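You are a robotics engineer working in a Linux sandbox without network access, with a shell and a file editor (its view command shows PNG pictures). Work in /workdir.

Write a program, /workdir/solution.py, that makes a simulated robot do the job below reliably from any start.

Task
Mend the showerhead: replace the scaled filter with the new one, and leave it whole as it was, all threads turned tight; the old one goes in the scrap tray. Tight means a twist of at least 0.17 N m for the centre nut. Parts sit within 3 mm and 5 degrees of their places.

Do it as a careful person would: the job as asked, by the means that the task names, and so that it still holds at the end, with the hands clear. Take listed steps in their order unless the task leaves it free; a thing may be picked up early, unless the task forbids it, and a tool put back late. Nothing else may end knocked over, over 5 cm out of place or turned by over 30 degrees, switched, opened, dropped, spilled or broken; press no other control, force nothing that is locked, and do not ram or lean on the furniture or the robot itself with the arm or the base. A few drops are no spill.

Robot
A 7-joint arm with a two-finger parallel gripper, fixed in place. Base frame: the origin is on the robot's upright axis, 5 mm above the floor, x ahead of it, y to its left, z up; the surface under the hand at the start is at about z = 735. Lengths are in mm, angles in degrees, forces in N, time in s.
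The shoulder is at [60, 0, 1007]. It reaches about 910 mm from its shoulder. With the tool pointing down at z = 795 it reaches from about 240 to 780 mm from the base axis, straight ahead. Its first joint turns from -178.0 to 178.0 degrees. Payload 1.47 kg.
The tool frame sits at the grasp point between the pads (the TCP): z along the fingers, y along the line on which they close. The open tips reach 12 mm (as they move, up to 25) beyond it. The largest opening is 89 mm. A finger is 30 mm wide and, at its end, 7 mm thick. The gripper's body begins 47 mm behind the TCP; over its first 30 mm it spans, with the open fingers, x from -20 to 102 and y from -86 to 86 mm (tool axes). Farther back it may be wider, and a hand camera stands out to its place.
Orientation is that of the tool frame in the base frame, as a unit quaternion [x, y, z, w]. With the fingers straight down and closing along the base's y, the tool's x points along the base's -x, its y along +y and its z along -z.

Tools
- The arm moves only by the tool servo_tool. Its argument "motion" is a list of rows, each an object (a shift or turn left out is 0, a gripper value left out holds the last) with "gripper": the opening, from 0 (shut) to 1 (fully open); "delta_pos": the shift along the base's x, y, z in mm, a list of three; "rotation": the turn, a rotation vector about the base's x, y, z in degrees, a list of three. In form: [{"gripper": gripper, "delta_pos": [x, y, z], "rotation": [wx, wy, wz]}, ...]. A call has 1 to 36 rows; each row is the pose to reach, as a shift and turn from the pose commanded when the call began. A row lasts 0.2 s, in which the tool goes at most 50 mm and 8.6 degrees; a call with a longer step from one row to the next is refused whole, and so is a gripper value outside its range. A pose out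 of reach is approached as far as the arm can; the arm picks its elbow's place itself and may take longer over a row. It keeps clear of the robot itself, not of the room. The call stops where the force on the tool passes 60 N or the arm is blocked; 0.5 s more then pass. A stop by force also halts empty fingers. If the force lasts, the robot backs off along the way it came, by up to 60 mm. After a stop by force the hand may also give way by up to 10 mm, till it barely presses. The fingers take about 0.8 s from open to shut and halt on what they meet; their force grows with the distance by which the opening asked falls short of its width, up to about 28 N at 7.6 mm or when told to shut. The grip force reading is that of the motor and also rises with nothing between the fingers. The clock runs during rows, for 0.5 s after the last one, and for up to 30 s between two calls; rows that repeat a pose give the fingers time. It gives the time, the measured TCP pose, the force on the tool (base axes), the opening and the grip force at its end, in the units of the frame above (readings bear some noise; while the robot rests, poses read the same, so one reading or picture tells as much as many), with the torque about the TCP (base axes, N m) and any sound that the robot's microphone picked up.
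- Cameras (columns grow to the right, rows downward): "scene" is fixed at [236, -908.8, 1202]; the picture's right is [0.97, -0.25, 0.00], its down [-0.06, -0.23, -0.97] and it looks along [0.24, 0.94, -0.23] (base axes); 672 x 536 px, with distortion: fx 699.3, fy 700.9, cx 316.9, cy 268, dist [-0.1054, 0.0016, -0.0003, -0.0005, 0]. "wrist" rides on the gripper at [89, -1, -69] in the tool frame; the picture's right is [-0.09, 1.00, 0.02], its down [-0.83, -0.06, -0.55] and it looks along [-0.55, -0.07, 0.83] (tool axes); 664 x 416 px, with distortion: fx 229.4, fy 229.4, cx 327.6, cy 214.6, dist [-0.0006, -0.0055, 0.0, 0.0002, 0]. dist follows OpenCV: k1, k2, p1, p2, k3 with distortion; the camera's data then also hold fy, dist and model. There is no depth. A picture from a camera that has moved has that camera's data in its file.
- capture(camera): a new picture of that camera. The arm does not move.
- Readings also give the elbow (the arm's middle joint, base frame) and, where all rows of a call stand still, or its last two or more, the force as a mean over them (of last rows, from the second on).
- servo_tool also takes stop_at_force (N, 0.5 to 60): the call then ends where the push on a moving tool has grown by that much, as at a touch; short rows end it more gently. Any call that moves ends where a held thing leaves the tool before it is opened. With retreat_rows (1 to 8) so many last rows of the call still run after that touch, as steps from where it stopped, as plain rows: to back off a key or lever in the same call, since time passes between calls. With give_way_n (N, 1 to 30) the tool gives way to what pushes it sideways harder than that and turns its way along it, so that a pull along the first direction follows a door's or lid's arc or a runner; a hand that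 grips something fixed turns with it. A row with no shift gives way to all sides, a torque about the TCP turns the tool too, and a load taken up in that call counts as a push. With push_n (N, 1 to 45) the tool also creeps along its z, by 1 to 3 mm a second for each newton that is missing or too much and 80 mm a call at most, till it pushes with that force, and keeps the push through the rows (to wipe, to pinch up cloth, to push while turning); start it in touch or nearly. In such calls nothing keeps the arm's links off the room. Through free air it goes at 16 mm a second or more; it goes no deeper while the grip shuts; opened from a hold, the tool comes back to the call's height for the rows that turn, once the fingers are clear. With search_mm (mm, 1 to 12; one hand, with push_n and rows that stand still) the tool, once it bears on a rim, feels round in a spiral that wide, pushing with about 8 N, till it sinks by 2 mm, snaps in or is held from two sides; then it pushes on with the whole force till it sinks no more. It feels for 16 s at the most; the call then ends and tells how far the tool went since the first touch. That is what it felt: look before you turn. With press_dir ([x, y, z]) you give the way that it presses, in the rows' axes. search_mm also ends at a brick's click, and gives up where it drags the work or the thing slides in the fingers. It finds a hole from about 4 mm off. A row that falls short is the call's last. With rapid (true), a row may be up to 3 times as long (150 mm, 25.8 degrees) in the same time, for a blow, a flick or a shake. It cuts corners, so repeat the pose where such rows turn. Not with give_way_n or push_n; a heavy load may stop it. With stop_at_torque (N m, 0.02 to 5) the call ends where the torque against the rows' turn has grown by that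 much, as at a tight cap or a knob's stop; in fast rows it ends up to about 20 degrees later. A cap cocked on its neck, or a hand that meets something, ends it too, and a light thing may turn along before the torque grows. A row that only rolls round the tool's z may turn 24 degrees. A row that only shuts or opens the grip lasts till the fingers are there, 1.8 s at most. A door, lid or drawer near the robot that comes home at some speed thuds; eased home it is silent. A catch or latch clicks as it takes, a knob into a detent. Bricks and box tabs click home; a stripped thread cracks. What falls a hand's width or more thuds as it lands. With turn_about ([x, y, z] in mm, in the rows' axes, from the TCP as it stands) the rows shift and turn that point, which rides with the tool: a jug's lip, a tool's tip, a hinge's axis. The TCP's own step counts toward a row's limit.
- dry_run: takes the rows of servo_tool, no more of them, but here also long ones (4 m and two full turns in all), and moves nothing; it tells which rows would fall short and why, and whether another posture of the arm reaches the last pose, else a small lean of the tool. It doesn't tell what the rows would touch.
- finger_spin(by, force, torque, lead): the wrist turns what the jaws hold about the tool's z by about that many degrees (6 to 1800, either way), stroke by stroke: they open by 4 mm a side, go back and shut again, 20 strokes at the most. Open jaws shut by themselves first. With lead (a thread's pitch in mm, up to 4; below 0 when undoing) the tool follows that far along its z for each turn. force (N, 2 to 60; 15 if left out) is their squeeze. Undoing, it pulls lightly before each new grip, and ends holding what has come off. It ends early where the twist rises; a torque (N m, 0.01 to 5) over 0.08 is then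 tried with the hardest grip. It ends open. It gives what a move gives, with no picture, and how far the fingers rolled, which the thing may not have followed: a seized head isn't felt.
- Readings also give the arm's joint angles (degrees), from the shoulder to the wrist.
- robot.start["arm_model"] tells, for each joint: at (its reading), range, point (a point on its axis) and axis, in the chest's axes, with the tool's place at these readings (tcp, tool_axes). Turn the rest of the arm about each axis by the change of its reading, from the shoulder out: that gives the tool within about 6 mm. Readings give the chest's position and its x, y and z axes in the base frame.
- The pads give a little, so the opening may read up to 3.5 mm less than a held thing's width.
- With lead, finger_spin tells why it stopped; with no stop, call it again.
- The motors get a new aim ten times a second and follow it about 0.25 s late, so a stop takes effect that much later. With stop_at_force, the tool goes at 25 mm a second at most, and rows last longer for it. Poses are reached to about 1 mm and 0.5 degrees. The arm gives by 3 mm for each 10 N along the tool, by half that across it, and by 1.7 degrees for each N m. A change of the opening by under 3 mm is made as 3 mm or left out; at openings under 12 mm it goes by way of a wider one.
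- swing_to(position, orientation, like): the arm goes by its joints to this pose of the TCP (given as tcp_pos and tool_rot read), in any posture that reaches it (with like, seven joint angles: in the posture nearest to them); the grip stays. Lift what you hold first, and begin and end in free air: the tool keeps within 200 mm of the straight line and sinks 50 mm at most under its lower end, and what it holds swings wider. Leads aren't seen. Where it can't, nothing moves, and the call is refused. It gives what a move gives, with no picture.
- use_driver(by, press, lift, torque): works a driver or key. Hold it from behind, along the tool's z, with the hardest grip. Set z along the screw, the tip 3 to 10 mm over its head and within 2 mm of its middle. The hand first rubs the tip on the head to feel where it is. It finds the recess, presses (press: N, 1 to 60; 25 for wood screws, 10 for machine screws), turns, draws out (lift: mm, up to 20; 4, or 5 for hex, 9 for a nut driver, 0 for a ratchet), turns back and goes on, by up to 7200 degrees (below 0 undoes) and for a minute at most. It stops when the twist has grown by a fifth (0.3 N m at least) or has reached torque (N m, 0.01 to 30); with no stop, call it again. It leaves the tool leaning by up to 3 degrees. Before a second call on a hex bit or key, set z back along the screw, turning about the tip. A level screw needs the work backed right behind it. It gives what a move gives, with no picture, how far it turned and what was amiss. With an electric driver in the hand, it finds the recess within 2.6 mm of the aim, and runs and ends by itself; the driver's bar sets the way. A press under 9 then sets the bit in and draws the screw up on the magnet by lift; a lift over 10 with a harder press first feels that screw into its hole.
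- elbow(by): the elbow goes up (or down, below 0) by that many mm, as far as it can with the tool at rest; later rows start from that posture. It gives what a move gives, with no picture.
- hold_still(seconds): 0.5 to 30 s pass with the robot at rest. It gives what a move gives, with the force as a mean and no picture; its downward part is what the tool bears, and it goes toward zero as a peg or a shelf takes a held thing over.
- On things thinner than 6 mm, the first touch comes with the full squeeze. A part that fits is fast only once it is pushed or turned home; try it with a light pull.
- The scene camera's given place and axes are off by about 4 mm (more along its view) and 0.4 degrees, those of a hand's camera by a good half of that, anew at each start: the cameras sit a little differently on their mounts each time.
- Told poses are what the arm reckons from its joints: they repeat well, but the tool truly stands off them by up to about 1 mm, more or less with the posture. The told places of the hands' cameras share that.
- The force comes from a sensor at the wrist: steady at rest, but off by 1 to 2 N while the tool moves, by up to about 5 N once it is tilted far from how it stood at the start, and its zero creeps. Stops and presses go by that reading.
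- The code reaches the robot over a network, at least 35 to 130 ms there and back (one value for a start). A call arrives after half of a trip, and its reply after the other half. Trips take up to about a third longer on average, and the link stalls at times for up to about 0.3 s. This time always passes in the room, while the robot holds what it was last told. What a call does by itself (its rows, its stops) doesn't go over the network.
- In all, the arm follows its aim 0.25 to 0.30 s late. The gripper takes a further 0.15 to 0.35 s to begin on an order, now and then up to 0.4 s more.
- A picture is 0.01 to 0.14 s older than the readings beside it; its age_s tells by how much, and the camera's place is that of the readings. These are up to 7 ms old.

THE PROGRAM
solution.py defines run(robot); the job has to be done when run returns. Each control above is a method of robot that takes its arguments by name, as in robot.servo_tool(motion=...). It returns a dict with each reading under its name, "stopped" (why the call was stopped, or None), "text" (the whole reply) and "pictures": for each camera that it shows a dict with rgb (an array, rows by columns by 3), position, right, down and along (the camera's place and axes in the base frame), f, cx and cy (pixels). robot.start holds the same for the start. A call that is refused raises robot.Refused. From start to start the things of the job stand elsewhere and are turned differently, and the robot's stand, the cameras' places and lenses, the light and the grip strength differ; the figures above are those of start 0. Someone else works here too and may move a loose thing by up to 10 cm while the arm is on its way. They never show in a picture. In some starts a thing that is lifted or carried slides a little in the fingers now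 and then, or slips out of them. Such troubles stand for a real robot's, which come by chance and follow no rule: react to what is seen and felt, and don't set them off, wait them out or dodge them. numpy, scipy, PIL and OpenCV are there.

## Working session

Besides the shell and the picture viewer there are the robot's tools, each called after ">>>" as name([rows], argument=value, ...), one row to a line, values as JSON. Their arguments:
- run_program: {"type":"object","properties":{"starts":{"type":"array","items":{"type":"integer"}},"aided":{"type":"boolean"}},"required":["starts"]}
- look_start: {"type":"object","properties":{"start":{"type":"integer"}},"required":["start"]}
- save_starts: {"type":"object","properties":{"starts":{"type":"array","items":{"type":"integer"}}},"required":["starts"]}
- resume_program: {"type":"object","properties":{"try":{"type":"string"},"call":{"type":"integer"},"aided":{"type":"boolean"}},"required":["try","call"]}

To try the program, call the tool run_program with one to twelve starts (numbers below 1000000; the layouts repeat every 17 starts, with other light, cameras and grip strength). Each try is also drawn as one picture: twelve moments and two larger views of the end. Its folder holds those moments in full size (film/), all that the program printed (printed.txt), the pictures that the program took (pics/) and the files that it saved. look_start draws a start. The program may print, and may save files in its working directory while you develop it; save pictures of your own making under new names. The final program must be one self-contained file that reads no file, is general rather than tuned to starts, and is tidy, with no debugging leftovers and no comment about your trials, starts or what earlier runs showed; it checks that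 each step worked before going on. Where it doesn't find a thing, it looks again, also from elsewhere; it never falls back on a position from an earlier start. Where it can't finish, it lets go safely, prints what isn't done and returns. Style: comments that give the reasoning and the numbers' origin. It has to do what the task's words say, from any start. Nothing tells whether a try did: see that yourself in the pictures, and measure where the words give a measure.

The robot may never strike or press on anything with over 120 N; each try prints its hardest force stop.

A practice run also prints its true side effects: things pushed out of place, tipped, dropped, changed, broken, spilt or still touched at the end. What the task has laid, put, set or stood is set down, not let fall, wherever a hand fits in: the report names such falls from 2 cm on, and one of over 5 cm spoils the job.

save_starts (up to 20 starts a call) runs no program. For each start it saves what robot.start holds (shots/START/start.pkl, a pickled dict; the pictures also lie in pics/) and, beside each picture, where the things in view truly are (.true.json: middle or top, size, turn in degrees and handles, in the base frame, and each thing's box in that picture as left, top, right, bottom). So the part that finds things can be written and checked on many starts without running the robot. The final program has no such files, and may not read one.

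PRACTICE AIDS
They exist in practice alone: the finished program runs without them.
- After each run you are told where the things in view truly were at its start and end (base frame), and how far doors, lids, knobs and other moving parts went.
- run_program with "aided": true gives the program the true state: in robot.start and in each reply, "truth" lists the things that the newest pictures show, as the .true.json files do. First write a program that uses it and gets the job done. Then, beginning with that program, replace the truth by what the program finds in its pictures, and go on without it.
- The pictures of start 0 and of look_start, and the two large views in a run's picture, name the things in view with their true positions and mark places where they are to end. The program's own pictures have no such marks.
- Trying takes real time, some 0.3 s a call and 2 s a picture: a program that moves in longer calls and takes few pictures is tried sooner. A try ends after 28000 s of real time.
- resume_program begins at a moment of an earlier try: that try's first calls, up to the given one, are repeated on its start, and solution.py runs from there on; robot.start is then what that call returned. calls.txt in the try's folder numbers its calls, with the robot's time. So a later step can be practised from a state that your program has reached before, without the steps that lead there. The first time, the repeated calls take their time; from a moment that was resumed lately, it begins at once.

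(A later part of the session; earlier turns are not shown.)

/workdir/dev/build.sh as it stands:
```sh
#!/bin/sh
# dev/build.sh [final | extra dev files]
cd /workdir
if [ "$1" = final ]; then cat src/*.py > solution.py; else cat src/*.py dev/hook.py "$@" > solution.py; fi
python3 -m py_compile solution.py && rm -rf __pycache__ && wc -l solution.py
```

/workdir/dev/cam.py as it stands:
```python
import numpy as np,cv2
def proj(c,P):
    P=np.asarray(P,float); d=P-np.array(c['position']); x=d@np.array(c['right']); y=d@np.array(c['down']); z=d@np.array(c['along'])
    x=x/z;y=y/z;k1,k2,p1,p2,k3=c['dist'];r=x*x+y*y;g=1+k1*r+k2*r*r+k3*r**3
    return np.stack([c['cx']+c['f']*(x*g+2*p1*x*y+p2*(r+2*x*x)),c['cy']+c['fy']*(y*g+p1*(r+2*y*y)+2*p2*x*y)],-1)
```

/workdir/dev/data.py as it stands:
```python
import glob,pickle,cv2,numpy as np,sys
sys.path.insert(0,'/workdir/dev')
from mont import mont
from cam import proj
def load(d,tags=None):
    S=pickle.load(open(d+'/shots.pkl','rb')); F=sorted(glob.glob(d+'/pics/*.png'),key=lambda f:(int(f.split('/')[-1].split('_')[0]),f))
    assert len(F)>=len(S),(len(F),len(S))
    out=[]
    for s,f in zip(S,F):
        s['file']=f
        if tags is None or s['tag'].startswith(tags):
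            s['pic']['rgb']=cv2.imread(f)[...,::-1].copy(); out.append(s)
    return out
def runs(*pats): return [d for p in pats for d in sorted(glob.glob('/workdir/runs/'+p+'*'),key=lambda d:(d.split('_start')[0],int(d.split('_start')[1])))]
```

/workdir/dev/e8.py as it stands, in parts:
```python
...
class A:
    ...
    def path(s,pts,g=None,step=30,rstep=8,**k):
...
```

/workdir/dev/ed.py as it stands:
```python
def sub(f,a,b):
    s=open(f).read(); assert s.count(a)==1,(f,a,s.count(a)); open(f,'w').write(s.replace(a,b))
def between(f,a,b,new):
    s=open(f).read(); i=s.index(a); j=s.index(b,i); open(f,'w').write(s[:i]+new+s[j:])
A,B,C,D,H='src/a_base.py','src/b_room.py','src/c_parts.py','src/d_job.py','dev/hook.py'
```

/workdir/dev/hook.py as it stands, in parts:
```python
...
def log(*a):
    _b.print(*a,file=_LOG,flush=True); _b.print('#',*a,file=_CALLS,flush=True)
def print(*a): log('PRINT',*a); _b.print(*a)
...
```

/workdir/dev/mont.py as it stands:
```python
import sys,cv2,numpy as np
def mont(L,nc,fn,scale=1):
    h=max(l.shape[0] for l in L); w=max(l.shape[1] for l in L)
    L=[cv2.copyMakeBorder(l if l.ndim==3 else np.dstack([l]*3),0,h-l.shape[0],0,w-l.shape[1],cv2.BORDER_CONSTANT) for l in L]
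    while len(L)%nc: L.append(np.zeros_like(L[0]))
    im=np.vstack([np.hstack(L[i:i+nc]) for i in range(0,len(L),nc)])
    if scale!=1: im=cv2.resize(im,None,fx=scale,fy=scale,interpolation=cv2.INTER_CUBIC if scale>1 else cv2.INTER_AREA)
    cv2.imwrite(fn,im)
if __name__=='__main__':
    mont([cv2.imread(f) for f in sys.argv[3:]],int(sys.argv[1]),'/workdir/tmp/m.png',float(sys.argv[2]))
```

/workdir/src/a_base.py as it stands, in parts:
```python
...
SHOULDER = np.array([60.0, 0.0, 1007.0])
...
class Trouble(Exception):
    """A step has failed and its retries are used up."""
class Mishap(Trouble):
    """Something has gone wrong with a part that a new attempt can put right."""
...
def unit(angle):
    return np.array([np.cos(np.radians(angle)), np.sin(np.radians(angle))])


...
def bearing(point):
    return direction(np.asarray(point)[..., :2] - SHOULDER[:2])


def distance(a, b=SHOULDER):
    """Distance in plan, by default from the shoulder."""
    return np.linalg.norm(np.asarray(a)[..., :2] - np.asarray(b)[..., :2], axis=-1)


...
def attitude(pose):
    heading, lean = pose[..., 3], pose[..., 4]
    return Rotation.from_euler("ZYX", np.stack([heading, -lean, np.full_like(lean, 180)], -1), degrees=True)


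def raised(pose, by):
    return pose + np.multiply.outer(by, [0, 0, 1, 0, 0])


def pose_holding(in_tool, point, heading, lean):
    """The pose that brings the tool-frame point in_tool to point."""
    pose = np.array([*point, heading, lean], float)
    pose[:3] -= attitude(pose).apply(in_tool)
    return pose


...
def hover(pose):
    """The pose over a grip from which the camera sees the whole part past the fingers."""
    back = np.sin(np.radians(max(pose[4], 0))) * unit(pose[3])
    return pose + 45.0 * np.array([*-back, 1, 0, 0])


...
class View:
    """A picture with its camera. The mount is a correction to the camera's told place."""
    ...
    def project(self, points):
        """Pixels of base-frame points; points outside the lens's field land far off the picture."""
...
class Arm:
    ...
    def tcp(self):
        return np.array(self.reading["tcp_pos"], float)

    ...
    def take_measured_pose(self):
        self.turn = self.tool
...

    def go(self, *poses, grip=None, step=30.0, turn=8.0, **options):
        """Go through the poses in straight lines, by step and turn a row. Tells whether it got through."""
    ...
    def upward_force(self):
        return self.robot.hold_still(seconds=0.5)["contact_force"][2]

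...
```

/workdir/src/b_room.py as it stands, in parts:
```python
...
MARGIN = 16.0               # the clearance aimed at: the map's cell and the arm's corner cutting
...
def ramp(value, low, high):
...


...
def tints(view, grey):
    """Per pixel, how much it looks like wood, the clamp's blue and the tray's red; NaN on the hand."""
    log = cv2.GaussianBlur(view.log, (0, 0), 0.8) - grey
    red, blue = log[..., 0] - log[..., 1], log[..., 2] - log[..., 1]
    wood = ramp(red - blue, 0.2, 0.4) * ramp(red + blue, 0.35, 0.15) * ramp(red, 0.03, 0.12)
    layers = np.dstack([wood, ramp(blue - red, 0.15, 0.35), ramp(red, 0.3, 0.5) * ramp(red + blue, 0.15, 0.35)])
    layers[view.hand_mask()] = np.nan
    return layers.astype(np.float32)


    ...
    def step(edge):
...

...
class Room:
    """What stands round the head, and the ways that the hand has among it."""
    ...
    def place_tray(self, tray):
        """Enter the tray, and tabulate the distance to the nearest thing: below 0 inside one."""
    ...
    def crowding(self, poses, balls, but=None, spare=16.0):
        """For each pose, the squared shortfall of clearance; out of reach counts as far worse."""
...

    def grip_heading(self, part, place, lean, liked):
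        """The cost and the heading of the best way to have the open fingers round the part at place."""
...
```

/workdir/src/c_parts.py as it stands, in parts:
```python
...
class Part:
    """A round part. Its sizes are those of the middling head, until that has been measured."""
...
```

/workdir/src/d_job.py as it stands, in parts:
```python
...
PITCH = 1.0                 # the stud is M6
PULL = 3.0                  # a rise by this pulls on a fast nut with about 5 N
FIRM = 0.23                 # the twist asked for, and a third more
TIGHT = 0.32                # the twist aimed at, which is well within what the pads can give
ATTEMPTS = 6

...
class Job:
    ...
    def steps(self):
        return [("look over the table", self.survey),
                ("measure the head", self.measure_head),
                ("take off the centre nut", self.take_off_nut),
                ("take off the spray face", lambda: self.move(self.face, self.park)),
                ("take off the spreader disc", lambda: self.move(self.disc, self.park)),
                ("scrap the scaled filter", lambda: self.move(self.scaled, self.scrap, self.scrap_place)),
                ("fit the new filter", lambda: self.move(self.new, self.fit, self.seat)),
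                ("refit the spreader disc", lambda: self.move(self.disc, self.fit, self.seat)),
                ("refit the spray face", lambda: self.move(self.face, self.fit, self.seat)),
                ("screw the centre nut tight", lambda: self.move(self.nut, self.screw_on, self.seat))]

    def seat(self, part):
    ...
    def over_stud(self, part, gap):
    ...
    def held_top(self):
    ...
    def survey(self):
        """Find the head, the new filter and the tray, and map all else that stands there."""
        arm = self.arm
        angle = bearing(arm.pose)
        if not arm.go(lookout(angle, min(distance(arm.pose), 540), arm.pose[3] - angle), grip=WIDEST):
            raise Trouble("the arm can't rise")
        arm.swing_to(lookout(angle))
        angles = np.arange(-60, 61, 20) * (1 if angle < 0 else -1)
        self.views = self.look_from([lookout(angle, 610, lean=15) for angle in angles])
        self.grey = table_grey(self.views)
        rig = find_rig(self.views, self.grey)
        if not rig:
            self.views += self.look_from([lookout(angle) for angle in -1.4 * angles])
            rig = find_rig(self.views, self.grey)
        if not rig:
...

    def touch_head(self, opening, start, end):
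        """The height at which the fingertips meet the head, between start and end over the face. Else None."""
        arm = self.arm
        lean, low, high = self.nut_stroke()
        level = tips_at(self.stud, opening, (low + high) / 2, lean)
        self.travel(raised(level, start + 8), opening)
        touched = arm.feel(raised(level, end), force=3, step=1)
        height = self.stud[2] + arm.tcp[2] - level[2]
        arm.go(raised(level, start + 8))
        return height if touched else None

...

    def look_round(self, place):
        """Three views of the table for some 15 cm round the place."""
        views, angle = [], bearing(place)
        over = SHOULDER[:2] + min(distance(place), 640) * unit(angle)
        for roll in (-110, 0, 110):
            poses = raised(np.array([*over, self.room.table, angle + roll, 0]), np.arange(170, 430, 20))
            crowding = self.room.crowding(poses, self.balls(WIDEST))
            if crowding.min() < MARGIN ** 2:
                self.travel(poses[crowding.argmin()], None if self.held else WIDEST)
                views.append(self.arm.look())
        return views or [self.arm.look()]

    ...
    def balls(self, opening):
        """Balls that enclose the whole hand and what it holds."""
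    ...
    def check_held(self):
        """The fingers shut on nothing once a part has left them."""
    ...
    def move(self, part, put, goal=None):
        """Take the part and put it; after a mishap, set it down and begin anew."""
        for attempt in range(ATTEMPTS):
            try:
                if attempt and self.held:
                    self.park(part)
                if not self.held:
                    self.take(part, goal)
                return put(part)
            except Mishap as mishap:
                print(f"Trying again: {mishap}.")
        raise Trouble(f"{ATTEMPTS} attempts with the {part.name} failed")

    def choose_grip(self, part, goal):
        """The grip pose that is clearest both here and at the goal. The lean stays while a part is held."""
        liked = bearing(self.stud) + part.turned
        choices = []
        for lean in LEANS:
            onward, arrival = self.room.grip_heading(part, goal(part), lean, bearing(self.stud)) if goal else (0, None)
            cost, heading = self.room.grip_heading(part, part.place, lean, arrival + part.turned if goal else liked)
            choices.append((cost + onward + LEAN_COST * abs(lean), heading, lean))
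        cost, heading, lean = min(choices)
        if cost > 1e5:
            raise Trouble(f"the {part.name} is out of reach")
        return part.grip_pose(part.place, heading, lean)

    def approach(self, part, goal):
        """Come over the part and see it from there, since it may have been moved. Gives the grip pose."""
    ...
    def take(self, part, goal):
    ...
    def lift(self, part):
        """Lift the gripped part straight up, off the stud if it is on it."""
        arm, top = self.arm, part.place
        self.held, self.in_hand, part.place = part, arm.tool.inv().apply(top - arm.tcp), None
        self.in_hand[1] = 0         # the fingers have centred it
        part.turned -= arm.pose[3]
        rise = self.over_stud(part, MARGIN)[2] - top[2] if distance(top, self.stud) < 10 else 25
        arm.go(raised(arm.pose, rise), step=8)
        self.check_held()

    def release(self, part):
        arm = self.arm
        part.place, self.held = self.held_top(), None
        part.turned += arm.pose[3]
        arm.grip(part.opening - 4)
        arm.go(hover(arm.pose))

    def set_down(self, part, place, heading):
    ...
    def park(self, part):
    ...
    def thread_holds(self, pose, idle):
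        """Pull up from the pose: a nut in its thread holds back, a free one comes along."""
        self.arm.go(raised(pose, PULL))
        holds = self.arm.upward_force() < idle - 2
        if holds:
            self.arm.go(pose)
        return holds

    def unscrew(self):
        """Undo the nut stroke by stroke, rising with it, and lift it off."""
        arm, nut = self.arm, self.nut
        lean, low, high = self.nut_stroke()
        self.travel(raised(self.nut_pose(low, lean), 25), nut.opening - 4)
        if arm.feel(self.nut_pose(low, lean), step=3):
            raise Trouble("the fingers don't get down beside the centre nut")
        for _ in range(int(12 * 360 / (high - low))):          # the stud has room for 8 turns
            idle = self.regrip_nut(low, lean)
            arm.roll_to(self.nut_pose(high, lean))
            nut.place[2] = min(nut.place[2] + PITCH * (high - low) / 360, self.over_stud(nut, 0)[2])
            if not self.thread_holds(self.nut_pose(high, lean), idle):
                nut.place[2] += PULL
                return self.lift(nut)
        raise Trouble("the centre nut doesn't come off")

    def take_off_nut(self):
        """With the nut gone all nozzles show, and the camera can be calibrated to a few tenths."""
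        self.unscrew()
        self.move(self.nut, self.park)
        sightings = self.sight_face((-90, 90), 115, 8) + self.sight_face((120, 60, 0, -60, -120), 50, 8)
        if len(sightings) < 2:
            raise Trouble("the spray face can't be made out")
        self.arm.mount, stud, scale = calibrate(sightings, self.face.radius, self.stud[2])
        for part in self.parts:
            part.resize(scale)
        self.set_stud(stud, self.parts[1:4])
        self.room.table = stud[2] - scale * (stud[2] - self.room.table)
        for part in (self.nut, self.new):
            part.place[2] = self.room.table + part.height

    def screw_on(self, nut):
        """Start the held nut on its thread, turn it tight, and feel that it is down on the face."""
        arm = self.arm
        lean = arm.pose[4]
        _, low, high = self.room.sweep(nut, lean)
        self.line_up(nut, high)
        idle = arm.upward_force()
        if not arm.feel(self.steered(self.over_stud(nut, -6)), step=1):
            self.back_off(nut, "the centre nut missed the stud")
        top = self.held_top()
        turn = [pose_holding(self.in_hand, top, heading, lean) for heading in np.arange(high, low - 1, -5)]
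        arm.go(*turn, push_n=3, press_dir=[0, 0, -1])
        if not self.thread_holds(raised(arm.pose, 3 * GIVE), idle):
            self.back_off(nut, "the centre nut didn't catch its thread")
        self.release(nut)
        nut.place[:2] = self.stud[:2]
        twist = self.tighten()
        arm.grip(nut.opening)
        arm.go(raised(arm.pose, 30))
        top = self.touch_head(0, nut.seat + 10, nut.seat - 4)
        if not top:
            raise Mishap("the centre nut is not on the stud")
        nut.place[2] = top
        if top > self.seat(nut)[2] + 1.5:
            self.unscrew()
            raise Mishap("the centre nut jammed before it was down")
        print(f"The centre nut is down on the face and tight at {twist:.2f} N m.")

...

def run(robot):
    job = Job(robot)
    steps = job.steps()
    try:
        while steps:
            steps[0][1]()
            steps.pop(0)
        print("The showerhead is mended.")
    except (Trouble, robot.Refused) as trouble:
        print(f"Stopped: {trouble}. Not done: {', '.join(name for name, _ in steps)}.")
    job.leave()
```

View /workdir/tmp/m.png

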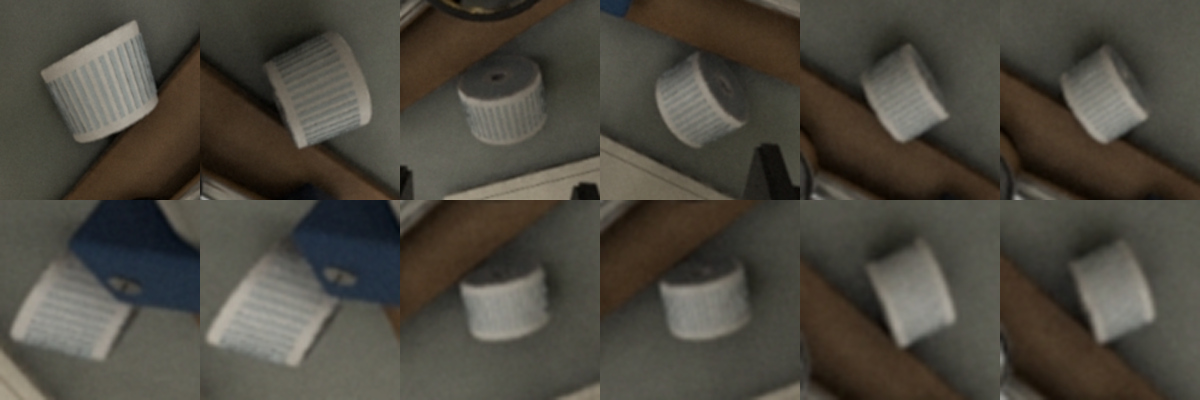

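```bash
cd /workdir && mkdir -p bak/022 && cp src/*.py bak/022/ && python3 - <<'E'
exec(open('dev/ed.py').read())
sub(B,'''    wood = ramp(red - blue, 0.2, 0.4) * ramp(red + blue, 0.35, 0.15) * ramp(red, 0.03, 0.12)
    layers = np.dstack([wood, ramp(blue - red, 0.15, 0.35), ramp(red, 0.3, 0.5) * ramp(red + blue, 0.15, 0.35)])
''','''    tray = ramp(red, 0.35, 0.48)        # its hue may be anything from orange to crimson
    wood = ramp(red - blue, 0.2, 0.35) * ramp(red, 0.03, 0.1) * (1 - tray)
    layers = np.dstack([wood, ramp(blue - red, 0.15, 0.35), tray])
''')
sub(A,'''["contact_force"][2]''','''["mean force"][2]''')
sub(D,'''PULL = 3.0                  # a rise by this pulls on a fast nut with about 5 N
''','''PULLS = (3.0, 7.0)          # rises that pull on a fast nut with about 5 and 11 N
''')
between(D,'''        self.arm.go(raised(pose, PULL))''','''    def unscrew''','''        for rise in PULLS:
            self.arm.go(raised(pose, rise))
            if self.arm.upward_force() < idle - 2.5:
                self.arm.go(pose)
                return True
        return False

    def feel_for_nut(self):
        """Whether the nut is on the stud; if so, its place is taken from the touch."""
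        top = self.touch_head(0, self.nut.seat + 12, self.nut.seat - 3)
        if top:
            self.nut.place = np.append(self.stud[:2], top)
        return bool(top)

''')
sub(D,'nut.place[2] += PULL\n','nut.place[2] += PULLS[-1]\n')
sub(D,'''            raise Trouble("the fingers don't get down beside the centre nut")''','''            arm.go(hover(arm.pose))
            raise Mishap("the fingers didn't get down beside the centre nut")''')
sub(D,'''        top = self.touch_head(0, nut.seat + 10, nut.seat - 4)
        if not top:
            raise Mishap("the centre nut is not on the stud")
        nut.place[2] = top
        if top > self.seat(nut)[2] + 1.5:
            self.unscrew()
            raise''','''        if not self.feel_for_nut():
            raise Mishap("the centre nut is not on the stud")
        if nut.place[2] > self.seat(nut)[2] + 1.5:
            self.unscrew()
            raise''')
sub(D,'''    def take_off_nut(self):
''','''    def measure_finely(self):
''')
sub(D,'''        self.unscrew()
        self.move(self.nut, self.park)
''','')
s=open(D).read(); i=s.index('    def measure_finely'); j=s.index('    def screw_on'); blk=s[i:j]; s=s[:i]+s[j:]
k=s.index('    def touch_head'); open(D,'w').write(s[:k]+blk+s[k:])
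sub(D,'''                ("take off the centre nut", self.take_off_nut),
''','''                ("take off the centre nut", lambda: self.move(self.nut, self.park)),
                ("measure the open head", self.measure_finely),
''')
between(D,'''        """Take the part and put it; after''','''    def choose_grip''','''        """Take the part and put it. If a mishap has left it in the fingers, it is set down and gripped anew."""
        if self.held and put != self.park:
            self.park(part)
        if not self.held:
            self.take(part, goal)
        put(part)

''')
sub(D,'''        arm = self.arm
        pose = self.approach(part, goal)
''','''        arm = self.arm
        if part is self.nut and distance(part.place, self.stud) < 10 and self.feel_for_nut():
            return self.unscrew()
        pose = self.approach(part, goal)
''')
sub(D,'''        arm.go(raised(arm.pose, rise), step=8)
        self.check_held()
''','''        gripped = arm.pose
        risen = arm.go(raised(gripped, rise), step=8)
        self.check_held()
        if not risen:
            arm.go(gripped)
            self.release(part)
            raise Mishap(f"the {part.name} didn't come away")
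''')
between(D,'def run(robot):','        print("The showerhead','''def persist(step):
    """Do the step, and begin it anew after a mishap."""
    for _ in range(ATTEMPTS):
        try:
            return step()
        except Mishap as mishap:
            print(f"Mishap: {mishap}.")
    raise Trouble(f"{ATTEMPTS} attempts have failed")


def run(robot):
    job = Job(robot)
    steps = job.steps()
    try:
        while steps:
            persist(steps[0][1])
            steps.pop(0)
''')
between(D,'    def look_round','''            crowding = self.room.crowding(poses, self.balls''','''    def look_round(self, place, height=170):
        """Views of the place from three sides, with the hand at least that height over the table."""
        views, angle = [], bearing(place)
        over = SHOULDER[:2] + min(distance(place), 640) * unit(angle)
        for heading in angle + np.array([-115, 0, 115]):
            level = np.array([*(over + 30 * unit(heading)), self.room.table, heading, 0])
            poses = raised(level, np.arange(height, 430, 15))
''')
sub(D,'ATTEMPTS = 6','ATTEMPTS = 8')
E
cat > dev/extra_drop.py <<'E'

# dev: let parts go on the way to the stud and record how they land
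def _tr(p): return _SPY.truth.get({'new filter':'filter'}.get(p.name,p.name))
def _drops(j):
    rng=np.random.default_rng(int(j.stud[0]*100)); a=j.arm; live=[j.face,j.disc,j.new,j.nut]; n=0
    for rnd in range(3):
        for p in list(live):
            try:
                j.take(p,j.seat)
                goal=pose_holding(j.in_hand,j.over_stud(p,MARGIN),j.room.grip_heading(p,j.seat(p),a.pose[4],-p.turned)[1],a.pose[4])
                way=j.room.way(a.pose,goal,j.balls(a.opening)); d=rng.uniform(15,95)
                k=max(2,min(int(np.argmin([abs(distance(w,goal)-d) for w in way])),len(way)-2))
                mo=[{"delta_pos":(r[:3]-a.pose[:3]).tolist(),"rotation":(attitude(r)*a.turn.inv()).as_rotvec(degrees=True).tolist(),"gripper":0 if i<k-2 else min(1,p.opening/89)} for i,r in enumerate(way[:k+2][:36])]
                a.reading=a.robot.servo_tool(motion=mo); a.take_measured_pose()
                at=j.held_top(); j.held=None; p.place=np.append(at[:2],j.room.table+p.height); a.go(raised(a.pose,30))
                _SPY.truth.pop({'new filter':'filter'}.get(p.name,p.name),None)
                i0=len(_SPY.pics); j.look_round(p.place); i1=len(_SPY.pics); t=_tr(p)
                if not t: log('DROP',p.name,'lost'); live.remove(p); continue
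                p.place=np.array([*t['centre'][:2],t['foot_top_z'][1]])
                if t['tilt']>2: j.look_round(p.place,100); live.remove(p)
                log('DROP',p.name,'d %.0f'%d,'tilt',t['tilt'],'z %.0f'%(t['centre'][2]-j.room.table),'moved %.0f'%distance(at,p.place),'from stud %.0f'%distance(p.place,j.stud))
                _pk.dump(dict(part=p.name,at=at,t=_tr(p),i=(i0,i1,len(_SPY.pics)),mount=a.mount,grey=j.grey,parts=[dict(q.__dict__) for q in j.parts],room={k:v for k,v in j.room.__dict__.items() if k not in('arm','parts','field')}),open('drop%d.pkl'%n,'wb')); n+=1
                if distance(p.place,j.stud)<45 and t['centre'][2]-j.room.table>40: return
            except Trouble as e:
                log('DROP err',p.name,e)
                if j.held: j.park(j.held)
                if p in live: live.remove(p)
_steps=Job.steps
Job.steps=lambda s:_steps(s)[:7 if int(s.arm.tcp[0])%2 else 6]+[('drops',lambda:_drops(s))]
E
dev/build.sh dev/extra_drop.py
```

```text
1490 solution.py
```

>>> run_program(starts=[102,104,108,111,0,1,3,5], aided=true)

```text
start 102: the program ran to its end; ended at 742 s after 474 calls; force stops 0; side effects: sh filter on the floor; picture: runs/023_start102/film.png
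truly, at the start (base frame, mm): filter middle [464.0, 285.0, 749.0], turned -76.0 degrees; spray face middle [568.0, 317.0, 800.0], turned -80.0 degrees; centre nut middle [568.0, 317.0, 822.0], turned 40.0 degrees; scrap top [733.0, 103.0, 739.0], turned -93.0 degrees
truly, at the end (base frame, mm): spreader disc middle [545.0, 246.0, 752.0], turned -57.0 degrees; spray face middle [480.0, 381.0, 749.0], turned -80.0 degrees; centre nut middle [450.0, 285.0, 743.0], turned -111.0 degrees; scaled filter middle [732.0, 103.0, 753.0], turned -80.0 degrees; toilet roll middle [501.0, 501.0, 784.0], turned 78.0 degrees; scrap tray middle [733.0, 103.0, 747.0], turned -93.0 degrees; leaflet middle [803.0, 439.0, 876.0], turned -83.0 degrees
Stopped: row 1 steps farther than a row can; nothing moved. Not done: drops.

start 104: the program ran to its end; ended at 438 s after 279 calls; force stops 0; side effects: none; picture: runs/023_start104/film.png
truly, at the start (base frame, mm): filter middle [478.0, 154.0, 759.0], turned 61.0 degrees; spray face middle [599.0, 147.0, 808.0], turned -98.0 degrees; centre nut middle [599.0, 147.0, 829.0], turned -166.0 degrees; scrap top [711.0, -109.0, 749.0], turned -109.0 degrees; toilet roll middle [409.0, -83.0, 794.0], turned 19.0 degrees; scrap tray middle [711.0, -109.0, 757.0], turned -109.0 degrees
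truly, at the end (base frame, mm): filter middle [478.0, 154.0, 759.0], turned 61.0 degrees; spreader disc middle [696.0, 63.0, 750.0], turned -98.0 degrees; spray face middle [426.0, 297.0, 759.0], turned -98.0 degrees; centre nut middle [516.0, 245.0, 753.0], turned 91.0 degrees; scaled filter middle [599.0, 147.0, 795.0], turned -98.0 degrees; scrap top [711.0, -109.0, 749.0], turned -109.0 degrees; toilet roll middle [656.0, 309.0, 794.0], turned 157.0 degrees; toilet roll middle [409.0, -83.0, 794.0], turned 19.0 degrees
Stopped: row 4 steps farther than a row can; nothing moved. Not done: drops.

start 108: the program ran to its end; ended at 757 s after 464 calls; force stops 0; side effects: none; picture: runs/023_start108/film.png
truly, at the start (base frame, mm): filter middle [687.0, -298.0, 748.0], turned 24.0 degrees; spray face middle [508.0, -358.0, 798.0], turned -139.0 degrees; centre nut middle [508.0, -358.0, 821.0], turned 175.0 degrees; scrap top [407.0, -648.0, 739.0], turned -134.0 degrees; spray bottle middle [306.0, -321.0, 870.0], turned 1.0 degrees
truly, at the end (base frame, mm): filter middle [599.0, -310.0, 755.0], turned -51.0 degrees; spreader disc middle [513.0, -305.0, 751.0], turned 85.0 degrees; spray face middle [594.0, -217.0, 749.0], turned 154.0 degrees; centre nut middle [766.0, -422.0, 747.0], turned -50.0 degrees; scaled filter middle [407.0, -641.0, 752.0], turned -139.0 degrees; scrap top [407.0, -648.0, 739.0], turned -134.0 degrees; spray bottle middle [306.0, -321.0, 870.0], turned 1.0 degrees; leaflet middle [806.0, -532.0, 874.0], turned -143.0 degrees; scrap tray middle [407.0, -648.0, 747.0], turned -134.0 degrees
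The showerhead is mended.

start 111: the program ran to its end; ended at 773 s after 477 calls; force stops 0; side effects: none; picture: runs/023_start111/film.png
truly, at the start (base frame, mm): filter middle [332.0, 577.0, 748.0], turned -81.0 degrees; spray face middle [471.0, 471.0, 798.0], turned -77.0 degrees; centre nut middle [471.0, 471.0, 822.0], turned -6.0 degrees; scrap top [670.0, 242.0, 738.0], turned -86.0 degrees
truly, at the end (base frame, mm): 
The showerhead is mended.

start 0: the program ran to its end; ended at 516 s after 328 calls; force stops 0; side effects: none; picture: runs/023_start0/film.png
truly, at the start (base frame, mm): filter middle [464.0, 285.0, 749.0], turned -76.0 degrees; spray face middle [568.0, 317.0, 800.0], turned -80.0 degrees; centre nut middle [568.0, 317.0, 822.0], turned 40.0 degrees; scrap top [733.0, 103.0, 739.0], turned -93.0 degrees; tumbler middle [531.0, -9.0, 781.0], turned 117.0 degrees
truly, at the end (base frame, mm): filter middle [464.0, 285.0, 749.0], turned -76.0 degrees; spreader disc middle [340.0, 449.0, 740.0], turned -50.0 degrees; spray face middle [411.0, 377.0, 749.0], turned -107.0 degrees; centre nut middle [466.0, 197.0, 743.0], turned -102.0 degrees; scaled filter middle [732.0, 105.0, 753.0], turned -80.0 degrees; scrap top [733.0, 103.0, 739.0], turned -93.0 degrees; toilet roll middle [501.0, 501.0, 784.0], turned 78.0 degrees; leaflet middle [803.0, 439.0, 876.0], turned -83.0 degrees; tumbler middle [531.0, -9.0, 781.0], turned 117.0 degrees
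Stopped: row 2 steps farther than a row can; nothing moved. Not done: drops.

start 1: the program ran to its end; ended at 741 s after 475 calls; force stops 0; side effects: sh nut on the floor; picture: runs/023_start1/film.png
truly, at the start (base frame, mm): filter middle [507.0, 559.0, 764.0], turned 5.0 degrees; spray face middle [539.0, 398.0, 815.0], turned -89.0 degrees; centre nut middle [539.0, 398.0, 837.0], turned 92.0 degrees; scrap top [662.0, 137.0, 754.0], turned -78.0 degrees; cream cleaner middle [434.0, 17.0, 857.0], turned 16.0 degrees; scrap tray middle [662.0, 137.0, 762.0], turned -78.0 degrees
truly, at the end (base frame, mm): filter middle [489.0, 503.0, 764.0], turned -1.0 degrees; spreader disc middle [354.0, 514.0, 754.0], turned -146.0 degrees; spray face middle [449.0, 374.0, 764.0], turned -88.0 degrees; scaled filter middle [665.0, 140.0, 768.0], turned -89.0 degrees; scrap top [662.0, 137.0, 754.0], turned -78.0 degrees
The showerhead is mended.

start 3: the program ran to its end; ended at 419 s after 276 calls; force stops 0; side effects: none; picture: runs/023_start3/film.png
truly, at the start (base frame, mm): filter middle [489.0, 339.0, 750.0], turned -103.0 degrees; spray face middle [579.0, 278.0, 798.0], turned -97.0 degrees; centre nut middle [579.0, 278.0, 819.0], turned 171.0 degrees; scrap top [684.0, 15.0, 741.0], turned -102.0 degrees; shower gel bottle middle [444.0, 2.0, 830.0], turned 110.0 degrees; scrap tray middle [684.0, 15.0, 750.0], turned -102.0 degrees; brown bottle middle [358.0, 264.0, 798.0], turned 140.0 degrees
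truly, at the end (base frame, mm): filter middle [489.0, 339.0, 750.0], turned -103.0 degrees; spreader disc middle [675.0, 159.0, 742.0], turned -98.0 degrees; spray face middle [404.0, 411.0, 751.0], turned -57.0 degrees; centre nut middle [458.0, 213.0, 744.0], turned -127.0 degrees; scaled filter middle [579.0, 278.0, 786.0], turned -97.0 degrees; scrap top [684.0, 15.0, 741.0], turned -102.0 degrees; junior shampoo bottle middle [520.0, 461.0, 840.0], turned -88.0 degrees; brown bottle middle [358.0, 264.0, 798.0], turned 140.0 degrees; shower gel bottle middle [444.0, 2.0, 830.0], turned 110.0 degrees
Stopped: row 1 steps farther than a row can; nothing moved. Not done: drops.

start 5: the program ran to its end; ended at 582 s after 350 calls; force stops 0; side effects: none; picture: runs/023_start5/film.png
truly, at the start (base frame, mm): filter middle [491.0, 596.0, 761.0], turned 42.0 degrees; spray face middle [541.0, 388.0, 812.0], turned -75.0 degrees; centre nut middle [541.0, 388.0, 836.0], turned -94.0 degrees; scrap top [746.0, 150.0, 751.0], turned -80.0 degrees; shower gel bottle middle [371.0, 377.0, 839.0], turned 114.0 degrees
truly, at the end (base frame, mm): 
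The showerhead is mended.
```

```bash
cd /workdir && grep -h "^DROP" runs/023_*/log.txt | cut -c6- | sort -k1,2 -k4n | paste - - | column -t -s$'\t'
```

```text
bash: column: command not found
```

```bash
cd /workdir && grep -h "^DROP" runs/023_*/log.txt | cut -c6- | sort -k1,2 -k4n | sed 's/from stud/r/; s/^[a-z]* //' | paste - - -
```

```text
nut lost	nut d 27 tilt 90 z 13 moved 272 r 266	nut d 53 tilt 0 z 6 moved 24 r 69
nut d 80 tilt 0 z 7 moved 30 r 97	centre nut the fingers didn't get a proper hold of the centre nut	centre nut the fingers didn't get a proper hold of the centre nut
new filter the arm was stopped on its way	spreader disc the fingers didn't get a proper hold of the spreader disc	filter lost
filter lost	filter lost	filter d 21 tilt 0 z 14 moved 163 r 175
filter d 46 tilt 90 z 21 moved 62 r 102	filter d 80 tilt 0 z 12 moved 41 r 106	filter d 82 tilt 0 z 13 moved 34 r 110
filter d 86 tilt 0 z 14 moved 30 r 99	face lost	face lost
face d 29 tilt 180 z 15 moved 142 r 164	face d 73 tilt 0 z 14 moved 48 r 114	face d 80 tilt 16 z 20 moved 27 r 94
face d 86 tilt 0 z 13 moved 35 r 110	face d 90 tilt 0 z 12 moved 67 r 139	face d 90 tilt 0 z 13 moved 50 r 132
disc lost	disc lost	disc d 22 tilt 0 z 17 moved 42 r 52
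disc d 25 tilt 180 z 4 moved 207 r 218	disc d 31 tilt 0 z 3 moved 80 r 103	disc d 46 tilt 0 z 3 moved 52 r 93
disc d 72 tilt 0 z 16 moved 42 r 73	disc d 72 tilt 0 z 5 moved 39 r 103	disc d 79 tilt 0 z 5 moved 34 r 103
```

```bash
cd /workdir && grep -B9 "^# DROP err" runs/023_*/mycalls.txt | cut -c15-215 | sed 's/mean force.*//; s/Tz.* o / o /; s/.mycalls.txt//' | grep -v "hold \|choose_grip"; grep -B7 "^# PRINT.*proper" runs/022_start110/mycalls.txt | cut -c1-200 | sed 's/mean force.*//; s/Tz.* o / o /'
```

```text
102-# fit_top pic65 sighted/approach spreader disc [541.94 252.3  756.  ] off [2.94 2.3 ] k 1.000 s 0.68 true [543.0, 252.0, 756.0] tilt 0 yaw -63.0
102-422 serv travel/approach 656.6 (([538.2,252.3,818.7,-0.,-8.]),([-0.,0.4,-0.4])) F [0.5, -0.3, 0.3]  o 61.6 j3 -12.5
102-# fit_top pic66 sighted/approach spreader disc [542.35 252.24 756.  ] off [ 0.41 -0.06] k 1.000 s 0.68 true [543.0, 252.0, 756.0] tilt 0 yaw -63.0
102-425 serv take/_drops 658.6 (([538.7,252.2,789.1,-0.,-8.]),([-0.6,0.8,-1.])) F [0.5, -0.1, 0.3]  o 61.6 j3 -11.8
102-426 serv feel/take 660.6 (([538.7,252.2,773.7,-0.,-8.]),([-0.2,1.2,2.3])) F [0.0, 0.1, 0.5]  o 61.6 j3 -11.5
102-427 serv take/_drops 661.7 (([538.7,252.2,818.7,-0.,-8.]),([-0.2,0.9,0.1])) F [0.4, 0.1, 0.1]  o 61.6 j3 -12.0

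102-444 serv travel/look_round 688.3 (([583.7,329.6,906.3,32.2,0.]),([0.4,0.5,-0.3])) F [0.5, -0.1, 0.3]  o 88.6 j3 -5.0
102-447 serv travel/look_round 694.0 (([533.1,329.8,906.3,147.2,0.]),([0.2,0.6,0.2])) F [0.6, 0.1, 0.3]  o 88.6 j3 12.5
102-450 serv travel/look_round 702.9 (([147.9,238.2,868.3,117.,0.]),([-0.6,0.5,-0.2])) F [0.6, -0.2, 0.5]  o 88.6 j3 25.5
102-451 serv travel/look_round 706.1 (([-272.3,138.2,836.3,84.1,0.]),([280.6,67.3,72.5])) F [0.6, 0.0, 0.4]  o 88.6 j3 35.5 out of reach, approached as far as the arm can: row 13 (r
102-452 elbo keep_elbow/travel 707.3  F [0.6, -0.4, 0.1]  o 88.6 j3 10.9
102-453 serv travel/look_round 708.4 (([8.3,205.5,938.8,106.4,0.2]),([0.2,-0.1,-0.2])) F [0.2, 0.3, 0.5]  o 88.6 j3 18.0
102:# DROP err new filter the arm was stopped on its way

111-# fit_top pic78 sighted/approach centre nut [410.32 444.77 749.  ] off [0.32 3.77] k 1.000 s 0.53 true [410.0, 445.0, 749.0] tilt 0 yaw 71.0
111-447 serv travel/approach 727.5 (([409.4,442.1,808.7,70.,8.]),([-0.2,-0.1,-1.1])) F [0.3, 0.1, -0.3]  o 41.6 j3 2.2
111-# fit_top pic79 sighted/approach centre nut [411.36 444.41 749.  ] off [ 1.04 -0.37] k 1.000 s 0.55 true [410.0, 445.0, 749.0] tilt 0 yaw 71.0
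111-450 serv take/_drops 729.7 (([412.5,447.7,783.7,70.,8.]),([-0.2,-0.7,-1.])) F [0.4, 0.3, -0.5]  o 41.6 j3 0.3
111-451 serv feel/take 731.4 (([412.5,447.7,763.7,70.,8.]),([-0.3,-0.4,8.2])) F [0.0, 0.3, 0.3]  o 41.6 j3 0.4
111-452 serv take/_drops 732.5 (([410.4,441.8,808.7,70.,8.]),([-0.5,0.2,-0.1])) F [0.4, 0.3, -0.6]  o 41.6 j3 0.5

5-340 serv grip/travel 563.7 (([514.9,401.1,932.7,153.8,0.]),([0.2,-0.3,0.4])) F [-0.1, 0.2, 0.2]  o 42.0 j3 21.7 
5-341 serv travel/approach 570.8 (([457.3,284.7,820.1,8.8,0.]),([0.6,-0.1,-0.1])) F [0.0, 0.4, 0.1]  o 42.0 j3 6.4
5-# fit_top pic51 sighted/approach centre nut [457.01 285.12 762.55] off [-0.29  0.37] k 1.000 s 0.55 true [457.0, 285.0, 762.0] tilt 0 yaw 115.0
5-344 serv take/_drops 572.9 (([457.,285.1,795.4,8.8,0.]),([0.8,-0.6,0.3])) F [-0.3, 0.1, 0.0]  o 42.0 j3 3.6
5-345 serv feel/take 575.0 (([457.,285.1,775.1,8.8,0.]),([0.5,-0.1,0.3])) F [-0.2, 0.2, 0.2]  o 42.0 j3 3.5
5-346 serv grip/take 576.6 (([457.,285.1,775.1,8.8,0.]),([0.4,-0.2,0.2])) F [-0.2, 0.3, 0.1]  o 0.0 j3 3.5 
5-347 serv grip/take 578.0 (([457.,285.1,775.1,8.8,0.]),([0.4,-0.2,0.2])) F [-0.2, 0.3, 0.2]  o 41.2 j3 3.5 
5-348 serv take/_drops 579.1 (([457.,285.1,820.1,8.8,0.]),([0.2,-0.4,-0.])) F [-0.7, 0.1, -0.1]  o 41.2 j3 4.0
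282 hold sighted/approach 444.0  F [-0.2, 0.4, -0.2]  o 59.6 j3 1.9 
# fit_top pic45 sighted/approach spreader disc [705.96  60.01 744.  ] off [-0.19 -0.29] k 1.000 s 0.68 
284 serv take/move 445.2 (([706.,60.,775.5,9.6,0.]),([-0.7,-0.7,-0.2])) F [-0.5, 0.3, -0.2]  o 59.6 j3 1.8
285 serv feel/take 447.1 (([706.,60.,760.3,9.6,0.]),([-0.6,0.1,-0.])) F [-0.1, 0.1, 0.0]  o 59.6 j3 1.8
286 serv grip/take 448.7 (([706.,60.,760.3,9.6,0.]),([-0.5,0.1,-0.2])) F [-0.3, 0.3, -0.1]  o 0.0 j3 1.8 
287 serv grip/take 450.3 (([706.,60.,760.3,9.6,0.]),([-0.4,-0.1,0.2])) F [-0.1, 0.3, -0.1]  o 59.2 j3 1.7 
288 serv take/move 451.4 (([706.,60.,805.3,9.6,0.]),([-1.2,-0.2,-1.3])) F [-0.2, 0.4, -0.5]  o 59.2 j3 1.9
# PRINT Trying again: the fingers didn't get a proper hold of the spreader disc.
```

```bash
cd /workdir && cat > dev/drops.py <<'E'
import sys,glob,pickle,time; sys.path.insert(0,'dev')
from data import *
exec(''.join(open(f).read() for f in sorted(glob.glob('src/*.py'))))
np.set_printoptions(precision=2,suppress=True,linewidth=200,legacy='1.25')
def drops(pats,pred=lambda d:True):
    for r in runs(*pats):
        S=None
        for f in sorted(glob.glob(r+'/drop*.pkl')):
            d=pickle.load(open(f,'rb'))
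            if not pred(d): continue
            S=S or load(r); i0,i1,i2=d['i']
            V=[View(s['pic'],s['state'],d['mount']) for s in S[i0:i2]]
            d['wide'],d['close']=V[:i1-i0],V[i1-i0:]; d['name']=f.split('runs/')[1][:-4]
            d['parts']=[Part(**p) for p in d['parts']]; d['p']=[p for p in d['parts'] if p.name==d['part']][0]
            room=Room.__new__(Room); room.__dict__.update(d['room']); room.parts=d['parts']; room.arm=type('A',(),dict(swivel=0.)); room.place_tray(room.tray); d['room']=room
            yield d
def crop(v,c,half=42,n=170,img=None):
    p=v.project(np.array(c,float)); r=229*half/np.linalg.norm(c-v.eye)
    return cv2.warpAffine((v.picture['rgb'] if img is None else img)[...,::-1],np.array([[n/2/r,0,n/2-p[0]*n/2/r],[0,n/2/r,n/2-p[1]*n/2/r]]),(n,n),flags=cv2.INTER_CUBIC),(lambda q:(v.project(q)-p)*n/2/r+n/2)
E
python3 - <<'E'
exec(open('dev/drops.py').read())
out=[]
for d in drops(['023'],lambda d:d['t']['tilt']>2):
    print(d['name'],d['t']); out+=[crop(v,d['t']['centre'])[0] for v in (d['close']+d['wide']+d['wide'])[:4]]
mont(out,8,'tmp/m.png')
E
```

```text
023_start1/drop1 {'name': 'spreader disc', 'centre': [354.0, 514.0, 754.0], 'size': [46.0, 46.0, 9.0], 'yaw': -146.0, 'tilt': 180, 'foot_top_z': [750.0, 759.0]}
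023_start108/drop0 {'name': 'spray face', 'centre': [594.0, -217.0, 749.0], 'size': [57.0, 57.0, 28.0], 'yaw': 154.0, 'tilt': 180, 'foot_top_z': [735.0, 763.0]}
023_start108/drop3 {'name': 'centre nut', 'centre': [766.0, -422.0, 747.0], 'size': [25.0, 25.0, 15.0], 'yaw': -50.0, 'tilt': 90, 'foot_top_z': [734.0, 760.0]}
023_start108/drop5 {'name': 'filter', 'centre': [599.0, -310.0, 755.0], 'size': [41.0, 41.0, 27.0], 'yaw': -51.0, 'tilt': 90, 'foot_top_z': [726.0, 784.0]}
023_start111/drop4 {'name': 'spray face', 'centre': [401.0, 409.0, 756.0], 'size': [57.0, 57.0, 28.0], 'yaw': -61.0, 'tilt': 16, 'foot_top_z': [731.0, 781.0]}
```

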